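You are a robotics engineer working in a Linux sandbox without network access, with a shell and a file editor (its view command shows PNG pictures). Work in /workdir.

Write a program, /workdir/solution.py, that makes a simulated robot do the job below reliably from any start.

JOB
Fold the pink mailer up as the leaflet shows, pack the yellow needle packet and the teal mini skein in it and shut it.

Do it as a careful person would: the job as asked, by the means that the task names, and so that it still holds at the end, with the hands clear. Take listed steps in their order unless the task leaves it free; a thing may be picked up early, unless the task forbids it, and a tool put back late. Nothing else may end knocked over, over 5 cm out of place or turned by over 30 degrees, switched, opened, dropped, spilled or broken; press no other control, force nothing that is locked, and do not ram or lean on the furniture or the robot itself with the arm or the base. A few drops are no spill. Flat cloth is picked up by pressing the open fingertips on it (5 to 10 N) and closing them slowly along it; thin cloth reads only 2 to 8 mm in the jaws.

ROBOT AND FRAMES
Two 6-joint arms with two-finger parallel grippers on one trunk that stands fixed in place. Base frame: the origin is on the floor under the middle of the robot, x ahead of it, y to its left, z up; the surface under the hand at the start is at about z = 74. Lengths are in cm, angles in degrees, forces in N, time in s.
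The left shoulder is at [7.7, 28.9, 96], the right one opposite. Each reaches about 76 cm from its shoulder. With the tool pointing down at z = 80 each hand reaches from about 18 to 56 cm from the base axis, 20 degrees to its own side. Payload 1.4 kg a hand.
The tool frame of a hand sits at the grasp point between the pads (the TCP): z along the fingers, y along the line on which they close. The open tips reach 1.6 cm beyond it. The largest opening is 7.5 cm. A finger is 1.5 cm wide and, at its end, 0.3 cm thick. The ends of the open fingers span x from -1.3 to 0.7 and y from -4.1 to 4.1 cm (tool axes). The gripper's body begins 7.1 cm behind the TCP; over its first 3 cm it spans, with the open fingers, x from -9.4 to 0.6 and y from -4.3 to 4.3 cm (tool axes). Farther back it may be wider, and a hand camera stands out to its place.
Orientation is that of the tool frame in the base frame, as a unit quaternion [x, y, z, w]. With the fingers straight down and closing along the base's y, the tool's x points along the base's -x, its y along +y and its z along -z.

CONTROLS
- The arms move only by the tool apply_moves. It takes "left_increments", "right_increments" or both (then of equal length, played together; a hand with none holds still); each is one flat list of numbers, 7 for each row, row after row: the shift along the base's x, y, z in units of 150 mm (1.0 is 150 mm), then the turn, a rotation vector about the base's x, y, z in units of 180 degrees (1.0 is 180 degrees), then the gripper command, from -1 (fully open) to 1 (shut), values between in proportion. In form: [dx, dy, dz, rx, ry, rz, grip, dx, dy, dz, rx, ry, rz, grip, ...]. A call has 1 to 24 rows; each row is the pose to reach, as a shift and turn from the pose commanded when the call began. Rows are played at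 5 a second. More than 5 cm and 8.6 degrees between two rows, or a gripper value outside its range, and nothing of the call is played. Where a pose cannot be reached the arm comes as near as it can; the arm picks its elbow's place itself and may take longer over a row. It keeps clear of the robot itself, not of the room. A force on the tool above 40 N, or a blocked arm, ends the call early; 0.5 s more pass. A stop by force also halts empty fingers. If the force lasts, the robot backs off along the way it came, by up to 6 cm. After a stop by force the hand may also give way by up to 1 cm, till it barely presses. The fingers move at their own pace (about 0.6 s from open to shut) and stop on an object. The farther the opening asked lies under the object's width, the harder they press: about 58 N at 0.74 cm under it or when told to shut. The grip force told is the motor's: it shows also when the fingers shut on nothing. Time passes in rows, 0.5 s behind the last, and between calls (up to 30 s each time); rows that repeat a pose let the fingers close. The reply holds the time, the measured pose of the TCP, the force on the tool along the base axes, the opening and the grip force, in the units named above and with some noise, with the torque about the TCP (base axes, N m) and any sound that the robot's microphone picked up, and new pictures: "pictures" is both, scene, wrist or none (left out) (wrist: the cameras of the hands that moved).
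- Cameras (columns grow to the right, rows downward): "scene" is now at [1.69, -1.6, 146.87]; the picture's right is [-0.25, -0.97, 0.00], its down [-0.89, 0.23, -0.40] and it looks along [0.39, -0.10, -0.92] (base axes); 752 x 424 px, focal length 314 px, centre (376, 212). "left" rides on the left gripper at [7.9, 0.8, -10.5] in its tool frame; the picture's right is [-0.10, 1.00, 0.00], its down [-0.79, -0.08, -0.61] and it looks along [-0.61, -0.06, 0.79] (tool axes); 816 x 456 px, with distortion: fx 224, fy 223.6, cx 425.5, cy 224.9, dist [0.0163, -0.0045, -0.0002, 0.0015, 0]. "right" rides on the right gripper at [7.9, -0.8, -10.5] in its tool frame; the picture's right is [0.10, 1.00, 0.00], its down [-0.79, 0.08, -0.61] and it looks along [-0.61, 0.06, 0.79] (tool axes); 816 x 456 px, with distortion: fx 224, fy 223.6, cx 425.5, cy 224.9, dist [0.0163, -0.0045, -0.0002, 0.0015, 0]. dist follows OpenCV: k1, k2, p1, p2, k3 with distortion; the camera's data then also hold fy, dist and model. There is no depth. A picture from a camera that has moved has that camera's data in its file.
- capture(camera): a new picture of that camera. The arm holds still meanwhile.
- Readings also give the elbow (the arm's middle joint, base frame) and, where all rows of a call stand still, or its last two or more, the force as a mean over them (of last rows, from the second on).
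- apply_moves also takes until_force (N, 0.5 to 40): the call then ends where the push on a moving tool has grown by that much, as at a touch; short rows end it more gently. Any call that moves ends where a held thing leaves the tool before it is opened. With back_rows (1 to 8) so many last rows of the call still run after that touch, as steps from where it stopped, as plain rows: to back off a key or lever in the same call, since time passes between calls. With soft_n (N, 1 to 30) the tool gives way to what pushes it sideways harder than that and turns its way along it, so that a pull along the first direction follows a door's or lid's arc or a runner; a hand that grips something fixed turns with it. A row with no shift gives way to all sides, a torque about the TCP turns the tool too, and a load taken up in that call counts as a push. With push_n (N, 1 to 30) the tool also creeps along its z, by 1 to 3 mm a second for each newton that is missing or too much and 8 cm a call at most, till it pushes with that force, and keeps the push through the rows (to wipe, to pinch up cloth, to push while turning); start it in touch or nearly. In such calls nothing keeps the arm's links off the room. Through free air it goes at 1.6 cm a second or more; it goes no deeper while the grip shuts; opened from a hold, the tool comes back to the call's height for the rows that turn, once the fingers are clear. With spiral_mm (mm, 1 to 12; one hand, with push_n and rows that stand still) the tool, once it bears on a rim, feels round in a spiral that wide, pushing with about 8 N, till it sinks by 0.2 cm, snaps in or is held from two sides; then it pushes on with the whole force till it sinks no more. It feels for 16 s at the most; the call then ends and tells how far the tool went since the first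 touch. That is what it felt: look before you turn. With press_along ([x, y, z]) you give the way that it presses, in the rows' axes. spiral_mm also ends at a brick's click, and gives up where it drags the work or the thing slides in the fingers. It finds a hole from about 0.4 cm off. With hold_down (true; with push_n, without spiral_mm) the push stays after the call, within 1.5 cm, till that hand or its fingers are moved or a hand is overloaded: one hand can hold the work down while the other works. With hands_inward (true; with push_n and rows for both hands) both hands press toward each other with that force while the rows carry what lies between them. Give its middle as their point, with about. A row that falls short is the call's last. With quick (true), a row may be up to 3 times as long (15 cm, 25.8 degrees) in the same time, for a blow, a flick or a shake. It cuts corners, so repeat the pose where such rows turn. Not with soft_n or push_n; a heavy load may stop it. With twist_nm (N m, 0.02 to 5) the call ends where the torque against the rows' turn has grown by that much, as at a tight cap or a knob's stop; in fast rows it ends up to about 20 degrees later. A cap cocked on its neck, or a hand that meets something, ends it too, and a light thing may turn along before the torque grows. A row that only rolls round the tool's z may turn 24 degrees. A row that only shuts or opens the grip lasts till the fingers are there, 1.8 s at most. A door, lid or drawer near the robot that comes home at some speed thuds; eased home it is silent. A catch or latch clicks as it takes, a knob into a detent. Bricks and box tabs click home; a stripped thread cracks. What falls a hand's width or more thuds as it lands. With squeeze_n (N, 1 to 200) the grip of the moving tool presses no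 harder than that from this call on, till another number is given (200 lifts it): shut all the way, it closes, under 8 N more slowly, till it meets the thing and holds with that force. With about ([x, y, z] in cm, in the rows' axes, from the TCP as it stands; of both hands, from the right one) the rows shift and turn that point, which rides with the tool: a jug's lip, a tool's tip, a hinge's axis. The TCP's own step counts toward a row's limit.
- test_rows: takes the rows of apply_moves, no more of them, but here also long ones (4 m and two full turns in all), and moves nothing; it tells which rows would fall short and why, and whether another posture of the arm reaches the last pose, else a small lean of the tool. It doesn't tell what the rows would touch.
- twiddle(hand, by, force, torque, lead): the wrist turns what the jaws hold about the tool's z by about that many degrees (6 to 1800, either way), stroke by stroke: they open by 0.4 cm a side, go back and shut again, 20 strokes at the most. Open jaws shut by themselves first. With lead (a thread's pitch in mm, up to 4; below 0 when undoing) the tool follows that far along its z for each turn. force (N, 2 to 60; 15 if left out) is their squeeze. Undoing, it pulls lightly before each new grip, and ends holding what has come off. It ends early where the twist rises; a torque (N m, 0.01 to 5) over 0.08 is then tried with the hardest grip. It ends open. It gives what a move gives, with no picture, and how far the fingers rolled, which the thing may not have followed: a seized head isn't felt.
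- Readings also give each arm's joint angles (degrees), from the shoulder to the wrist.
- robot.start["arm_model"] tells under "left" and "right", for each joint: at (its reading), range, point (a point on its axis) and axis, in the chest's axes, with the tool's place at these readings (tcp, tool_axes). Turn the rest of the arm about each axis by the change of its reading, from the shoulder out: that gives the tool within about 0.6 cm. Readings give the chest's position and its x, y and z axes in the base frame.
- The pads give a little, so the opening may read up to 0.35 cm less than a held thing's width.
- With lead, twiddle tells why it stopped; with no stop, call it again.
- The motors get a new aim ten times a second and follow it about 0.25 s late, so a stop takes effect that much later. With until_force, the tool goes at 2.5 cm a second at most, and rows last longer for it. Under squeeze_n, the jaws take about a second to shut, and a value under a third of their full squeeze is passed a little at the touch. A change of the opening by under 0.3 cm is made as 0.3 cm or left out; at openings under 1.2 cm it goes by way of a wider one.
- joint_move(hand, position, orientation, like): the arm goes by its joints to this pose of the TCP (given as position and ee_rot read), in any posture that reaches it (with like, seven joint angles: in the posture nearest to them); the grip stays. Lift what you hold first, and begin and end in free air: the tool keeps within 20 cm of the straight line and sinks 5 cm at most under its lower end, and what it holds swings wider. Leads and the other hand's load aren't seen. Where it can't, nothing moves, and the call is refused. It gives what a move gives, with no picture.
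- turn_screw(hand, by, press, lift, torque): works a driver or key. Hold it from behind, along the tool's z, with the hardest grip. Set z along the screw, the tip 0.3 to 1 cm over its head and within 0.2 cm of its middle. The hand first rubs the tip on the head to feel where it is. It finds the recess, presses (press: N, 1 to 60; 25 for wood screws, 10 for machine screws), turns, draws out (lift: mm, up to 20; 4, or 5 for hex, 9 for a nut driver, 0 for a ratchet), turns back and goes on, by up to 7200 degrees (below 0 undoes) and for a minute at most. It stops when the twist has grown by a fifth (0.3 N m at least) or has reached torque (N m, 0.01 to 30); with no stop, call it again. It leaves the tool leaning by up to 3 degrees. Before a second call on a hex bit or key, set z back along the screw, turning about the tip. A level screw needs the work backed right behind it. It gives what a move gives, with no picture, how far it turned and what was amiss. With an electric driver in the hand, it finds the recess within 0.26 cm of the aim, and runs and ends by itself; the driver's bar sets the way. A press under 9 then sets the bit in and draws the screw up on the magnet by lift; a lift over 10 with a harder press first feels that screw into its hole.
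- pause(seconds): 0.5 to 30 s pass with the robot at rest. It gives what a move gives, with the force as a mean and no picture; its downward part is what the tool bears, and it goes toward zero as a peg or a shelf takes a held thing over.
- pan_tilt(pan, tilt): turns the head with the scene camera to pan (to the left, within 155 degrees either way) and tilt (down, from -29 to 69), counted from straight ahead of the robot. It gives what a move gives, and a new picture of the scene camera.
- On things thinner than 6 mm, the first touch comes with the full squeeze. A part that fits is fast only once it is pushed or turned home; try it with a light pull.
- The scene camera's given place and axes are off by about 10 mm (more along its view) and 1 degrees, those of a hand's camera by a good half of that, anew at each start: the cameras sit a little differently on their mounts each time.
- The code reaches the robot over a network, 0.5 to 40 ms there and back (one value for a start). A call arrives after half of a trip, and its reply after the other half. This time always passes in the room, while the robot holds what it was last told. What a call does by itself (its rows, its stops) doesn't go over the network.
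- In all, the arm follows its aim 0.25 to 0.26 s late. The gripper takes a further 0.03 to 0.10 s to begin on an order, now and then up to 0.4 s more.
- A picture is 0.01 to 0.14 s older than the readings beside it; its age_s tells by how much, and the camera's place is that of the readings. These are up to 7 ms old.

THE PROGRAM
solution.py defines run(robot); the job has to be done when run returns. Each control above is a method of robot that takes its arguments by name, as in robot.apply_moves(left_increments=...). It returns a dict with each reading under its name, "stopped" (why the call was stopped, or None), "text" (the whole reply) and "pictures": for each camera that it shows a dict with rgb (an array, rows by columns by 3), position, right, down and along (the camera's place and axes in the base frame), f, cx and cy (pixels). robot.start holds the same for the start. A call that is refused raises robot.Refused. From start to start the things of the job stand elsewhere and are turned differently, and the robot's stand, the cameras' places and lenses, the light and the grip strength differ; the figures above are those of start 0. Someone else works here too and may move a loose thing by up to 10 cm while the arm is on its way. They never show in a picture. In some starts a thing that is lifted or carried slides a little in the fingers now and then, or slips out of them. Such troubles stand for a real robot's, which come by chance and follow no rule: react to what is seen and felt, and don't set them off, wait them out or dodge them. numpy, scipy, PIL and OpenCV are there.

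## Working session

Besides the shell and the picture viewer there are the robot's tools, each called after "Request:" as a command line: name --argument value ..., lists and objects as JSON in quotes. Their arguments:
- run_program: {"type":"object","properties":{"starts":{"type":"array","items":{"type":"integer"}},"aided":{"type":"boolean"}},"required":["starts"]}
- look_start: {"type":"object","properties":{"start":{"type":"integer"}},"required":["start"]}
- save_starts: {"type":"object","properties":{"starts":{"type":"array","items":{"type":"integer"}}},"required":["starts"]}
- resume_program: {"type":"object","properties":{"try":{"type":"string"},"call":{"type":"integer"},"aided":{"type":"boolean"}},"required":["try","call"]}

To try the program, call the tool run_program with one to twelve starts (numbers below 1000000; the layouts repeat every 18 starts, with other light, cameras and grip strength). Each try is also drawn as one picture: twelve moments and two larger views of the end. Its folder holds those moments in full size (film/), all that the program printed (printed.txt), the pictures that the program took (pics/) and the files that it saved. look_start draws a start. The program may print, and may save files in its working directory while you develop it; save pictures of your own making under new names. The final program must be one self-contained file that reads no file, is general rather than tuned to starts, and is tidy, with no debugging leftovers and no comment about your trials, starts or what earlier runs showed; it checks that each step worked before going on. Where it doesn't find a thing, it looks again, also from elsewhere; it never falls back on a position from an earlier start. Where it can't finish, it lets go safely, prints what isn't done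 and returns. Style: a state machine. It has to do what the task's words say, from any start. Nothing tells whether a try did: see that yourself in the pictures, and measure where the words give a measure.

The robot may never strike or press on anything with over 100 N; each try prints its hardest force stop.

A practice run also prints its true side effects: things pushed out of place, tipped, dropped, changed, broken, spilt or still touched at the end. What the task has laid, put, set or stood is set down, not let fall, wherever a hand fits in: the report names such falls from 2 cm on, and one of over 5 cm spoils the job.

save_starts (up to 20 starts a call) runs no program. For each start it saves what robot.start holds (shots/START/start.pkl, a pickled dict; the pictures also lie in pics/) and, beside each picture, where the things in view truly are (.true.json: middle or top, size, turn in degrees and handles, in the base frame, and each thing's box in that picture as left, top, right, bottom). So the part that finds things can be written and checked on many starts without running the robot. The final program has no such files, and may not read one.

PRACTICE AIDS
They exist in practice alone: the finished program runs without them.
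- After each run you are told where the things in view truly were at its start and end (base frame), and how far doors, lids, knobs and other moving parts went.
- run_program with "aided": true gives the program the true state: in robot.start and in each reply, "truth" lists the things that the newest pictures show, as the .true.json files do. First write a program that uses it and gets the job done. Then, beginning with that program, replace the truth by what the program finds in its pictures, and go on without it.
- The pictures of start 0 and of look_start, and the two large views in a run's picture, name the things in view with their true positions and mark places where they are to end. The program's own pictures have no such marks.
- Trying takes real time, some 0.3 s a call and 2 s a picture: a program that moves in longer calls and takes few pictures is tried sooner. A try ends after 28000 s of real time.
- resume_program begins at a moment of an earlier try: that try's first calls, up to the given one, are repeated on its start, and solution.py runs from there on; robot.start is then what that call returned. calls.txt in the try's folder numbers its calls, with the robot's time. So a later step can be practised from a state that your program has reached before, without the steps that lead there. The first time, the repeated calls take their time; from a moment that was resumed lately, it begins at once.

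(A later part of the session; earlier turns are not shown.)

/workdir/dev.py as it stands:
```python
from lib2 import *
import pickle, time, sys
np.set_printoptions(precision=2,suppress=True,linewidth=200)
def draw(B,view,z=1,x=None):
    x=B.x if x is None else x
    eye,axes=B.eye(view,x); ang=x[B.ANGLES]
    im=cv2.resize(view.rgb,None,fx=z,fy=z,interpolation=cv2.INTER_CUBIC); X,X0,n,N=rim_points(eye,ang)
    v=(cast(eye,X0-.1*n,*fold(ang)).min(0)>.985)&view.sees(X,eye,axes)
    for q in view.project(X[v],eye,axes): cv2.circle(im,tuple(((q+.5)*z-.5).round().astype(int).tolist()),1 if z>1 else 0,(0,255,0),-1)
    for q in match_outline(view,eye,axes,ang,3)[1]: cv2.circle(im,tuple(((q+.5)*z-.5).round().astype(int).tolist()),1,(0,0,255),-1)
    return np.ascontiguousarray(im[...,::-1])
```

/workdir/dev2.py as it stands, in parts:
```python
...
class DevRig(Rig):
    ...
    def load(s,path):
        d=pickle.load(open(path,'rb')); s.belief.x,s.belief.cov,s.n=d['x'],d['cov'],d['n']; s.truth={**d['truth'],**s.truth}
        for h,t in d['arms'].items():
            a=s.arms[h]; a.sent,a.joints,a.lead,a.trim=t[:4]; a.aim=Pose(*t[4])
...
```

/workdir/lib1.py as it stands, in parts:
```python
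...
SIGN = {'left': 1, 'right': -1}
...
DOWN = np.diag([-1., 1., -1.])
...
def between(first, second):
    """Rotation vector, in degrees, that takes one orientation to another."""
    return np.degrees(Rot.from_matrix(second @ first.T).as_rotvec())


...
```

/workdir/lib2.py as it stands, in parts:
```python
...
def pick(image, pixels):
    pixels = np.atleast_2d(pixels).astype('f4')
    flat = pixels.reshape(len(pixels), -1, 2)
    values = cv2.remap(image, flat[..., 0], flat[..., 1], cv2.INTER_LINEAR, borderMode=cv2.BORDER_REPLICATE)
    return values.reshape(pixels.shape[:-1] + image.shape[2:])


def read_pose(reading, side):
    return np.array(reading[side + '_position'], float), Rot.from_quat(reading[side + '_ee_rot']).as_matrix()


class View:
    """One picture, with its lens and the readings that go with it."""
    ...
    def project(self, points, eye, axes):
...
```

View /workdir/v/a.png

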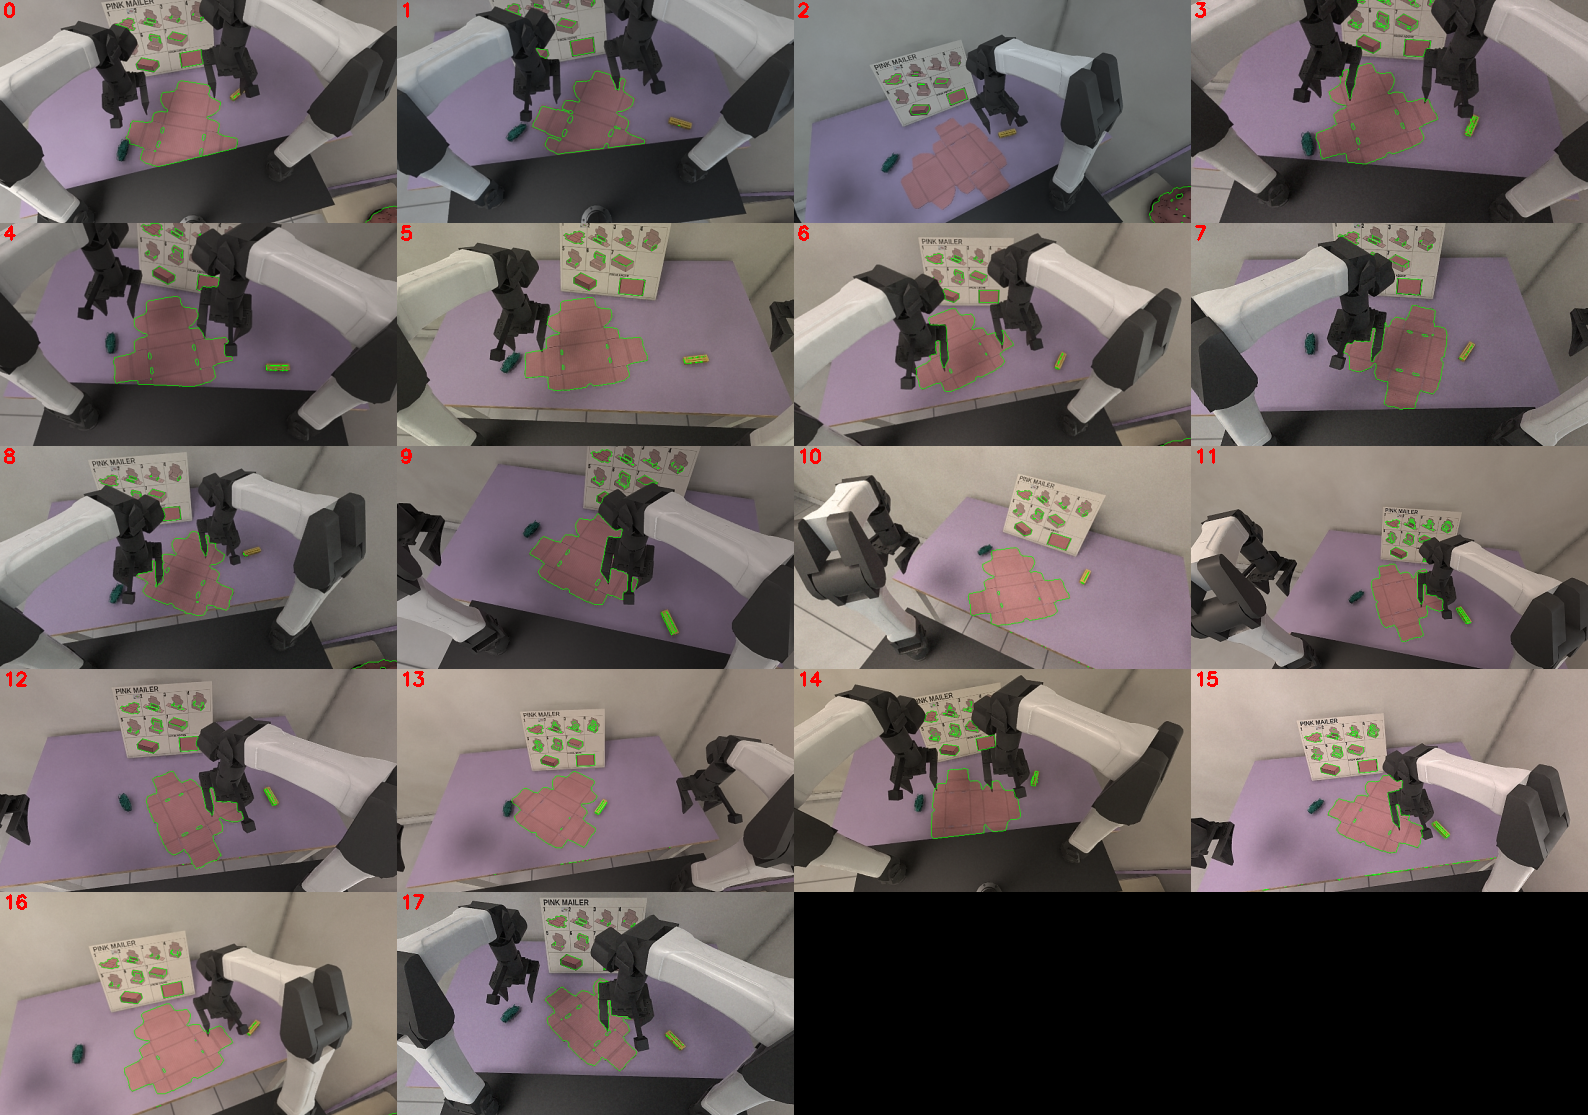

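```bash
cd /workdir && for f in e16 e17 e18 e19 e20 e22 e23 e25 e26 e29 e30; do echo "#### $f"; cat $f.py; done | cut -c1-330; cat mk.py; python3 - <<'E'
from dev import *
for k in range(18):
    s=pickle.load(open(f'shots/{k}/start.pkl','rb'))
    print(k,[(np.round(s[h+'_position']).astype(int).tolist(),np.round(between(DOWN,read_pose(s,h)[1])).astype(int).tolist(),np.round(s[h+'_joint angles']).astype(int).tolist()) for h in SIGN],s['chest position'])
E
```

```text
#### e16
def drag2(g,pts,x,y,yaw,f=6,mu=.35,w=0):
    B=g.belief; a=B.x[B.POSE][[0,1,5]].copy(); b=np.array([x,y,yaw]); Rw={h:turn(0,-10*s)@DOWN for h,s in SIGN.items()}
    def P(h,z,f=(0,0,0)):
        o,F=B.frame(); return Pose(o+F@[*pts[h],z]-Rw[h]@TIP,Rw[h],w,f)
    g.move(**{h:P(h,4) for h in SIGN}); g.move(step=.7,**{h:P(h,.29,(0,0,-f)) for h in SIGN}); g.lg('press')
    path={h:[] for h in SIGN}
    for t in np.linspace(0,1,9)[1:]:
        old={h:P(h,0).p for h in SIGN}; B.x[np.array([36,37,41])]=a+t*(b-a)
        for h in SIGN: path[h].append(P(h,.29,f*(mu*unit(P(h,0).p-old[h])-[0,0,1])))
    g.move(step=1,**path); g.lg('dragged')
    g.move(**{h:P(h,.29) for h in SIGN});g.move(**{h:P(h,5) for h in SIGN})
def run(robot):
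    g=DevRig(robot); g.load('/workdir/runs/009_start6/ck25.pkl'); h='right'
    g.view('scene'); pts=dict(left=(-12.5,0),right=(12.5,0))
    drag2(g,pts,38,0,-42,6); g.look('right'); 
    drag2(g,pts,36,0,-105,10); g.look('right')
    drag2(g,pts,32,0,-90,4); g.look('right','left'); g.lg('end')
    g.save()
    g.move(left=g.at('left',-8,0,3,lean(0,15),7.5)); g.move(step=.7,left=g.at('left',-8,0,.29,lean(0,0),7.5,f=(0,0,-28)))
    for R,w in ((lean(0),0),(lean(0,-30),0),(lean(0,0,25),0),(lean(0),5)):
        g.move(right=g.at(h,12,-3,2,R,w)); g.move(step=.7,right=g.at(h,12,-3,.29,R,w,f=(0,0,-8)))
        for u,v in ((12,-6),(12,-8),(15,-3),(19,-3)):
            g.move(step=.5,right=g.at(h,u,v,.29,R,w,f=(0,0,-8))); F=g.belief.frame()[1].T@g.reading['right_force']; print(g.tip(h),F,round(np.hypot(*F[:2])/F[2],2),g.truth['pink mailer']['centre'])
        g.move(right=g.at(h,17,-3,2,R,w))
#### e17
def run(robot):
    g=DevRig(robot); g.load('/workdir/runs/020_start6/ck45.pkl'); h='right'
    g.move(left=g.on('left',(20,0,12),attitude(0,15),7.5),right=g.on(h,(12,14,8),attitude(0,0,20),7.5)); g.view('scene')
    pinch_lift(g,h,(8.2,19),(1,0),5.48,attitude(0,0,28),1,(5,10,15,20,27,35))
    R=turn(2,-15)@attitude(0,52)
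    g.move(right=[g.on(h,(18,18,7),attitude(0,20,15),0),g.on(h,(16,18.5,2),R,0)]); g.save()
    g.move(left=g.on('left',(5,0,8),attitude(75,15,22),0)); hold(g,'left',0,-.5,attitude(75,15,22),0)
    g.move(step=.7,right=g.on(h,(15.5,18.5,.5),R,0)); g.lg('before',ang=dict(RW=20))
    g.move(step=.7,right=g.on(h,(10.5,18.5,.6),R,0,(-2,0,0))); g.lg('under',ang=dict(RW=45))
    for a in (20,40,60,80,100):
        g.move(step=1.5,right=[back_arc(g,h,x,10.5,R) for x in (a-10,a)]); g.lg(f'a{a}',ang=dict(back=a-8,lid=12,RW=25))
    g.call('pause',seconds=5);  g.lg('5s')
    g.move(step=1.5,right=[back_arc(g,h,x,11,R,f=0) for x in (80,60,45)]+[back_arc(g,h,45,18,R,f=0)]); g.lg('back',ang=dict(back=50,lid=3))
    g.save()
#### e18
def run(robot):
    g=DevRig(robot); g.load('/workdir/runs/021_start6/ck59.pkl'); h='right'
    R=attitude(0,66)
    g.move(right=[g.on(h,(18,18.5,4),R,7.5,tip=LOW)],left=g.on('left',(5,0,8),attitude(75,15,22),0)); g.view('scene')
    hold(g,'left',0,-1,attitude(75,15,22),0,18)
    g.move(step=1,right=g.on(h,(15.5,18.5,.5),R,tip=LOW)); g.lg('before',tr=LOW,ang=dict(RW=11))
    g.move(step=.7,right=g.on(h,(11.2,18.5,.5),R,tip=LOW)); g.lg('under',tr=LOW,ang=dict(RW=16))
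    for a in (20,40,60,80,95):
        g.move(step=1.5,right=[back_arc(g,h,x,11) for x in (a-10,a)]); g.lg(f'a{a}',tr=LOW,ang=dict(back=a-8,lid=12,RW=25))
    g.call('pause',seconds=5);  g.lg('5s',tr=LOW)
    g.move(step=1.5,right=[back_arc(g,h,x,11,f=0) for x in (80,60,42)]+[back_arc(g,h,42,18,f=0)]); g.lg('back',tr=LOW,ang=dict(back=50,lid=3))
    g.save()
#### e19
def run(robot):
    g=DevRig(robot); g.load('/workdir/runs/022_start6/ck72.pkl'); h='right'
    R=attitude(75,15,22)
    g.move(left=[g.on('left',(0,-1,.3),R,0),g.on('left',(2,-2,8),R,0),g.on('left',(24,0,14),attitude(20,20),7.5)],right=g.on(h,(24,12,12),attitude(0,45,10),5))
    g.move(right=ear_pose(h,g,1,45,68,5,8)); g.lg('far',ang=dict(back=45,RW=14)); g.look('right','left')
    g.move(step=1,right=ear_pose(h,g,1,45,68,5)); g.lg('around')
    g.move(right=ear_pose(h,g,1,55,68,0)); g.lg('shut',ang=dict(back=60))
    g.move(right=ear_pose(h,g,1,72)); g.belief.x[36]=40; g.move(step=1,right=ear_pose(h,g,1,72)); g.lg('dragged',ang=dict(back=72))
    for a in (90,110,125,135,142):
        g.move(step=1,right=ear_pose(h,g,1,a,f=3)); g.lg(f'a{a} {g.reading["right_grip_width"]} {g.reading["right_wrist_torque"]}',ang=dict(back=a))
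    g.call('pause',seconds=15);  g.lg('15s')
    g.move(step=1,right=[ear_pose(h,g,1,a) for a in (120,100,82)]); g.lg('back',ang=dict(back=82))
    g.move(right=[ear_pose(h,g,1,82,w=4),ear_pose(h,g,1,82,w=4,out=8)]); g.view('scene'); g.lg('free')
    g.save()
#### e20
def run(robot):
    g=DevRig(robot); g.load('/workdir/runs/022_start6/ck72.pkl')
    overfold_back(g); front_wall(g)
#### e22
def run(robot):
    g=DevRig(robot); g.load('/workdir/runs/027_start6/ck115.pkl')
    g.move(right=[g.arms['right'].aim.moved((-1,0,3)),park(g,'right')]); g.lg('start',ang=dict(front=84,back=78,RW=14))
    leave_base(g,'left',-4,1.6); g.view('scene'); g.look('right','left')
    hold_base(g,'left'); ears(g,'right')
    g.move(right=park(g,'right')); leave_base(g,'left'); g.lg('parked'); g.view('scene'); g.look('right','left'); g.save()
    hold_base(g,'right'); ears(g,'left')
    g.move(left=park(g,'left')); leave_base(g,'right'); g.view('scene'); g.look('right','left'); g.lg('parked'); g.save()
#### e23
def run(robot):
    g=DevRig(robot); g.load('/workdir/runs/028_start6/ck169.pkl'); g.lg('start',ang=dict(front=75,back=73,RW=14,RBE=83,RFE=84,LBE=83,LFE=84))
    upright(g,'left'); nudge_front(g,'right'); g.look('right')
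    side_wall(g,'right')
#### e25
def run(robot):
    g=DevRig(robot); g.load('/workdir/runs/028_start6/ck169.pkl'); g.lg('start',ang=dict(front=75,back=73,RW=14,RBE=83,RFE=84,LBE=83,LFE=84))
    square_up(g); g.move(left=park(g,'left'),right=park(g,'right',7.5)); g.look('right','left'); hold_base(g,'left',3,0)
    side_wall(g,'right')
#### e26
def run(robot):
    g=DevRig(robot); g.load('/workdir/runs/034_start6/ck203.pkl'); h='right'
    P=lambda w,z=2.4,f=0:g.on(h,(9.65,-.5,z),attitude(0,0,30),w,(0,0,-f),fingertip(-1,max(w,1)))
    g.move(step=.5,squeeze=20,**{h:P(2)}); g.lg('w2')
    g.move(step=.5,squeeze=20,**{h:P(0)}); g.call('pause',seconds=1); g.lg(f'w{g.reading[h+"_grip_width"]}'); g.view(h)
    for z in (2,1.6,1.2):
        g.move(step=.3,**{h:P(0,z,12)}); g.lg(f'z{z} w{g.reading[h+"_grip_width"]}')
    g.view(h)
    g.move(step=.5,squeeze=200,**{h:P(1,1.4).moved(width=4)}); g.lg('open'); g.move(**{h:P(1).moved((0,0,7),4)}); g.look(h); g.lg('up'); g.save()
#### e29
def run(robot):
    g=DevRig(robot); g.load('/workdir/runs/041_start6/ck218.pkl'); h='right'
    g.lg('start',ang=dict(front=83,back=83,RW=14,RBE=90,RFE=90,LBE=83,LFE=84,RO=90,RT=69,RI=110))
    g.move(right=park(g,'right',7.5)); leave_base(g,'left',3,0)
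    r=g.call('pause',seconds=20); print(r['text']); print(r.keys()); print([t for t in r['truth'] if 'inner' in t['name'] or t['name']=='pink mailer'])
    for a,p in (((90,0,10),(4,-1,7.5)),((-90,0,10),(6,-1,7.5)),((60,15,10),(0,-1,5))):
        g.move(left=g.on('left',(5,-2,12),attitude(*a),7.5)); g.move(left=g.on('left',p,attitude(*a),4)); g.view('left'); g.lg('look'); g.move(left=g.on('left',(5,-2,12),attitude(*a),7.5))
#### e30
def run(robot):
    g=DevRig(robot); g.load('/workdir/runs/043_start6/ck231.pkl'); g.lg('start',ang=dict(front=88,back=88,RW=14,RBE=90,RFE=90,LBE=83,LFE=84,RO=90,RT=86,RI=93))
    g.move(right=park(g,'right')); g.view('scene'); shift_item(g,'left','teal mini skein',(42,38),0)
    g.move(left=park(g,'left',7.5)); g.look('left','right'); side3(g,'left'); g.view('scene'); g.look('left','right'); g.lg('end'); g.save()
import sys,re
src=''
for f in sys.argv[1:]:
    t=open(f).read()
    t=t.split("if __name__=='__main__'")[0]
    t=re.sub(r'^from (dev\w*|lib\w*) import \*\n','',t,flags=re.M)
    src+=t
open('solution.py','w').write(src)
0 [([32, 10, 95], [0, -1, 0], [33, 20, 0, 87, 72, 90, 33]), ([28, -18, 103], [0, 0, 0], [24, 4, 0, 90, 86, 90, 24])] [-0.0, -0.0, 96.0]
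1 [([31, 12, 95], [0, 0, 0], [31, 16, 0, 93, 71, 90, 30]), ([30, -15, 101], [1, 0, 1], [28, 12, 0, 85, 83, 90, 28])] [0.01, -0.01, 96.0]
2 [([29, 42, 95], [0, 1, 0], [-23, 7, 0, 104, 70, 90, -23]), ([33, -22, 99], [0, 0, 0], [15, 11, 0, 91, 78, 90, 14])] [-0.0, -0.01, 96.0]
3 [([30, 15, 101], [-1, 0, -1], [27, 10, 0, 88, 82, 89, 27]), ([31, -12, 100], [0, 0, 1], [31, 16, 0, 83, 81, 90, 30])] [-0.02, -0.02, 95.99]
4 [([33, 22, 99], [0, 0, -1], [15, 12, 0, 89, 78, 90, 15]), ([27, -7, 100], [0, -1, 0], [43, 14, 0, 83, 82, 90, 42])] [0.0, 0.0, 95.98]
5 [([34, 21, 95], [0, 0, -1], [16, 13, 0, 96, 70, 90, 15]), ([35, -50, 95], [-1, 0, -1], [-31, 25, 0, 80, 74, 91, -30])] [0.01, -0.01, 96.0]
6 [([26, 9, 101], [0, 0, -1], [41, 11, 0, 86, 83, 90, 40]), ([29, -16, 102], [0, 0, 0], [27, 9, 0, 86, 84, 90, 26])] [0.0, -0.0, 96.01]
7 [([27, 5, 98], [0, -1, 0], [44, 18, 0, 83, 79, 90, 44]), ([28, -57, 95], [0, 0, 0], [-45, 24, 0, 82, 74, 90, -44])] [0.02, 0.01, 96.02]
8 [([26, 9, 99], [0, -1, -1], [41, 11, 0, 90, 79, 90, 41]), ([36, -16, 95], [0, 0, 1], [22, 22, 0, 84, 74, 90, 21])] [0.0, -0.0, 96.01]
9 [([20, 52, 100], [0, 0, 0], [-49, 3, 0, 96, 80, 90, -48]), ([27, -1, 95], [0, 0, 1], [48, 25, 0, 80, 74, 90, 47])] [0.01, -0.03, 95.99]
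10 [([23, 49, 99], [0, 0, 0], [-41, 3, 0, 99, 78, 90, -41]), ([36, -48, 95], [-1, 0, -1], [-27, 25, 0, 80, 74, 90, -26])] [0.0, 0.02, 96.0]
11 [([25, 47, 101], [0, 0, 1], [-36, 4, 0, 94, 82, 90, -36]), ([32, -9, 95], [1, 0, 0], [35, 22, 0, 84, 73, 90, 34])] [0.01, -0.02, 95.99]
12 [([27, 45, 99], [0, 1, 1], [-31, 5, 0, 97, 78, 90, -30]), ([30, -13, 97], [0, 0, 0], [30, 14, 0, 91, 76, 90, 29])] [-0.0, 0.0, 96.02]
13 [([22, 51, 100], [0, 0, 1], [-46, 4, 0, 96, 80, 90, -45]), ([29, -41, 95], [0, 1, 0], [-22, 7, 0, 104, 69, 90, -21])] [-0.01, -0.01, 96.0]
14 [([29, 17, 101], [-1, 0, -1], [26, 6, 0, 91, 82, 90, 25]), ([26, -8, 102], [1, 0, 0], [42, 13, 0, 81, 86, 90, 41])] [-0.01, 0.0, 96.0]
15 [([26, 46, 95], [0, 1, 0], [-33, 6, 0, 105, 70, 90, -33]), ([31, -12, 95], [1, 0, 0], [31, 16, 0, 93, 71, 90, 30])] [-0.01, 0.0, 96.0]
16 [([37, 47, 95], [1, 0, 1], [-25, 25, 0, 80, 74, 90, -24]), ([37, -23, 95], [0, 0, 0], [10, 20, 0, 88, 72, 90, 10])] [-0.02, 0.0, 96.0]
17 [([38, 24, 95], [0, 0, -1], [9, 20, 0, 87, 73, 90, 9]), ([26, -8, 100], [1, 0, 0], [42, 13, 0, 85, 81, 90, 41])] [0.01, -0.01, 96.01]
```

```bash
cd /workdir && grep -h -m3 "STOP" runs/04[1-7]*/printed.txt | head; cat runs/046_start6/calls.txt | tail -32 | cut -c1-160 | grep -i -E "stop|left the" ; python3 - <<'E'
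from dev import *
import json
def table_tint(rgb):
    px=cv2.resize(rgb,None,fx=.125,fy=.125,interpolation=cv2.INTER_AREA).reshape(-1,3).astype('f4')
    px=px[px.min(1)>45]; c=np.log(px/px[:,1:2]); k=c[:,2]+.3*c[:,0]
    mode=np.median(c[k>=np.quantile(k,.9)],0)
    for _ in range(5): mode=np.median(c[np.abs(c-mode).max(1)<.06],0)
    return mode,np.median(px[np.abs(c-mode).max(1)<.06,1])
for k in range(18):
    s=pickle.load(open(f'shots/{k}/start.pkl','rb')); v=View('scene',s['pictures']['scene'],s)
    T=json.load(open(f'shots/{k}/pics/000_scene.true.json')); T=T if isinstance(T,list) else T.get('things',T); T={t['name']:t for t in T}
    m,br=table_tint(v.rgb); o=[]
    for n in ('pink mailer','pink mailer lid','yellow needle packet','teal mini skein'):
        if n not in T: continue
        px=pick(v.smooth,v.project(np.array([T[n]['centre']]),v.position,v.axes))[0]; o.append((np.log(px/px[1])-m)[[0,2]].round(2).tolist()+[round(px[1]/br,2)])
    print(k,m[[0,2]],int(br),[table_tint(s['pictures'][h]['rgb'])[0][[0,2]].round(2).tolist() for h in SIGN],np.round(o,2).tolist(),T['yellow needle packet']['yaw'],T['teal mini skein']['yaw'])
E
```

```text
   STOP 206 stopped in row 2 (right hand): the held thing left the tool; the commanded pose is now the measured one
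   STOP 207 stopped in row 1 (right hand): the held thing left the tool; the commanded pose is now the measured one
   STOP 208 stopped in row 2 (right hand): the held thing left the tool; the commanded pose is now the measured one
   STOP 269 stopped in row 3 (left hand): the held thing left the tool; the commanded pose is now the measured one
   STOP 348 stopped in row 6 (right hand): the held thing left the tool; the commanded pose is now the measured one
0 [0.13 0.16] 110 [[0.14000000059604645, 0.15000000596046448], [0.11999999731779099, 0.17000000178813934]] [[0.23, -0.14, 1.05], [0.02, -0.03, 0.7], [-0.98, -0.24, 0.45]] 119.0 -19.0
1 [0.09 0.2 ] 93 [[0.12999999523162842, 0.17000000178813934], [0.12999999523162842, 0.1599999964237213]] [[0.26, -0.14, 0.9], [0.11, -1.27, 0.72], [-0.22, -0.07, 0.82]] 64.0 -49.0
2 [0.05 0.23] 106 [[0.1599999964237213, 0.17000000178813934], [0.12999999523162842, 0.18000000715255737]] [[0.24, -0.14, 0.98], [0.06, -0.85, 1.0], [-0.94, -0.25, 0.63]] 80.0 -47.0
3 [0.17 0.17] 96 [[0.12999999523162842, 0.18000000715255737], [0.10999999940395355, 0.1899999976158142]] [[0.25, -0.15, 0.86], [0.06, -0.87, 1.03], [-1.0, -0.24, 0.44]] 156.0 22.0
4 [0.15 0.17] 90 [[0.11999999731779099, 0.17000000178813934], [0.10999999940395355, 0.18000000715255737]] [[0.25, -0.14, 0.83], [0.06, -0.9, 1.02], [-0.9, -0.25, 0.41]] -89.0 11.0
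5 [0.14 0.09] 114 [[0.17000000178813934, 0.10000000149011612], [0.14000000059604645, 0.10999999940395355]] [[0.25, -0.15, 0.78], [0.25, -0.16, 0.82], [0.04, -0.62, 1.15], [-0.22, -0.06, 0.68]] -81.0 -26.0
6 [0.16 0.13] 115 [[0.11999999731779099, 0.1599999964237213], [0.17000000178813934, 0.10000000149011612]] [[0.25, -0.15, 0.69], [0.04, -0.23, 0.81], [-0.1, -0.17, 0.3]] -42.0 -33.0
7 [0.14 0.15] 101 [[0.14000000059604645, 0.1599999964237213], [0.11999999731779099, 0.17000000178813934]] [[0.26, -0.13, 0.78], [0.23, -0.14, 0.9], [0.06, -0.83, 0.89], [-0.94, -0.24, 0.59]] 141.0 6.0
8 [0.11 0.17] 104 [[0.07999999821186066, 0.20000000298023224], [0.05000000074505806, 0.20000000298023224]] [[0.26, -0.14, 0.69], [0.26, -0.15, 0.83], [0.1, -0.78, 0.64], [-0.67, -0.17, 0.33]] 99.0 -24.0
9 [0.15 0.18] 88 [[0.03999999910593033, 0.23999999463558197], [0.1599999964237213, 0.18000000715255737]] [[0.24, -0.15, 1.01], [0.25, -0.15, 0.95], [0.05, -0.83, 1.18], [-0.99, -0.25, 0.53]] -150.0 -22.0
10 [0.16 0.12] 132 [[0.14000000059604645, 0.10999999940395355], [0.1899999976158142, 0.07999999821186066]] [[0.22, -0.14, 1.02], [0.03, -0.84, 1.24], [-0.91, -0.26, 0.49]] 169.0 -27.0
11 [0.19 0.13] 98 [[0.17000000178813934, 0.11999999731779099], [0.1599999964237213, 0.12999999523162842]] [[0.23, -0.16, 1.03], [-0.05, -0.22, 0.41], [0.08, -1.0, 0.82], [-0.38, -0.12, 0.58]] -150.0 -36.0
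12 [0.16 0.17] 109 [[0.12999999523162842, 0.23000000417232513], [0.10999999940395355, 0.20000000298023224]] [[0.24, -0.14, 0.93], [-0.08, -0.19, 0.38], [0.09, -0.96, 0.65], [-1.15, -0.28, 0.48]] 10.0 23.0
13 [0.18 0.14] 114 [[0.12999999523162842, 0.18000000715255737], [0.15000000596046448, 0.15000000596046448]] [[0.23, -0.14, 1.01], [0.05, -0.93, 1.08], [-0.39, -0.13, 0.4]] -40.0 -1.0
14 [0.18 0.09] 101 [[0.11999999731779099, 0.12999999523162842], [0.10999999940395355, 0.1599999964237213]] [[0.26, -0.15, 0.81], [0.24, -0.15, 0.88], [0.04, -0.83, 0.98], [-1.16, -0.26, 0.31]] -24.0 -5.0
15 [0.19 0.15] 131 [[0.12999999523162842, 0.1899999976158142], [0.12999999523162842, 0.15000000596046448]] [[0.23, -0.14, 0.96], [-0.06, -0.21, 0.42], [0.11, -1.0, 0.68], [-1.02, -0.27, 0.52]] -152.0 -41.0
16 [0.16 0.1 ] 137 [[0.14000000059604645, 0.12999999523162842], [0.2199999988079071, 0.10999999940395355]] [[0.22, -0.14, 0.94], [0.03, -0.24, 0.7], [-0.85, -0.23, 0.61]] -60.0 -9.0
17 [0.12 0.17] 104 [[0.20999999344348907, 0.10999999940395355], [0.14000000059604645, 0.1599999964237213]] [[0.25, -0.15, 0.97], [0.06, -0.86, 1.21], [-0.97, -0.26, 0.64]] -143.0 -33.0
```

```bash
cd /workdir && df -h . | tail -1; du -sh runs; mkdir -p exp && cp lib1.py lib2.py lib3.py dev.py dev2.py geo.py exp/ && mv e[0-9]*.py t[0-9]*.py p1.py exp/ && sed -E 's/ [LR](BE|FE|I|O|T)=[0-9]+//g' runs/022_start6/printed.txt | cut -c1-170; sed -E 's/ L \[[^]]*\] \[[^]]*\]//' runs/021_start6/printed.txt | cut -c1-150 | head -6; python3 - <<'E'
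import pickle
s=pickle.load(open('/workdir/shots/6/start.pkl','rb')); print([k for k in s], s['pictures']['left'].keys())
E
```

```text
/dev/vda        252G  1.9G   80G   3% /
440M	runs
64 before L [-0.6 -1.5 -0.1] [-1 -6 28] R [15.6 18.3  0.5] [0 0 0] [33.4, -0.1, 74.1] -91.0 0 RW=11
65 under L [-0.6 -1.5 -0.1] [-1 -6 28] R [11.2 18.2  0.3] [ 1  2 -1] [33.4, -0.1, 74.1] -91.0 0 RW=14
66 a20 L [-0.6 -1.5 -0.1] [ 0 -6 29] R [10.9 17.5  4.3] [ 1  2 -3] [33.4, -0.1, 74.1] -91.0 0 back=13 lid=5 RW=27
67 a40 L [-0.6 -1.5 -0.1] [-1 -7 29] R [11.1 15.4  8.1] [ 1  2 -3] [33.4, -0.1, 74.1] -91.0 0 back=32 lid=7 RW=28
68 a60 L [-0.6 -1.5 -0.1] [-2 -5 29] R [11.2 11.9 10.9] [ 2  3 -2] [33.4, -0.1, 74.1] -91.0 0 back=53 lid=7 RW=30
69 a80 L [-0.6 -1.5 -0.1] [-2 -5 28] R [11.2  7.8 12.2] [ 1  3 -3] [33.4, -0.1, 74.1] -91.0 0 back=74 lid=6 RW=30
70 a95 L [-0.6 -1.5 -0.1] [-1 -5 29] R [11.3  4.5 12.4] [ 1  2 -1] [33.4, -0.1, 74.1] -91.0 0 back=90 lid=6 RW=28
71 5s L [-0.6 -1.5 -0.1] [-1 -5 29] R [11.2  4.5 12.5] [ 2  3 -1] [33.4, -0.1, 74.1] -91.0 0 back=90 lid=6 RW=28
72 back L [-0.6 -1.5 -0.1] [-1 -5 28] R [18.1 15.8  8.6] [-1 -3  1] [33.4, -0.1, 74.1] -91.0 0 back=45 lid=1 RW=14
saved 72
48 over R [11.3 18.5  2.8] [ 0 -2  1] [33.2, 0.0, 74.2] -91.0 0 
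50 pinched R [11.  17.9 -0.5] [ 3 -1 28] [33.3, -0.2, 74.2] -91.0 0 
51 th5 w5.83 R [10.9 17.9 -0.2] [ 4 -2 26] [33.3, -0.2, 74.2] -91.0 0 RW=4
52 th10 w5.77 R [10.8 18.   0.1] [ 4 -1 26] [33.3, -0.2, 74.2] -91.0 0 RW=9
53 th15 w5.74 R [10.7 18.1  0.3] [ 3 -1 27] [33.3, -0.2, 74.2] -91.0 0 RW=14
54 th20 w5.74 R [10.6 18.3  0.6] [ 4 -1 24] [33.3, -0.2, 74.2] -91.0 0 RW=18
['stopped', 'text', 'time_s', 'left_position', 'left_ee_rot', 'left_force', 'left_wrist_torque', 'left_grip_width', 'left_gripper_force', 'left_joint angles', 'left_elbow', 'right_position', 'right_ee_rot', 'right_force', 'right_wrist_torque', 'right_grip_width', 'right_gripper_force', 'right_joint angles', 'right_elbow', 'chest position', 'chest axes', 'head pan, tilt', 'pictures', 'arm_model'] dict_keys(['position', 'right', 'down', 'along', 'f', 'cx', 'cy', 'fy', 'dist', 'model', 'age_s', 'rgb'])
```

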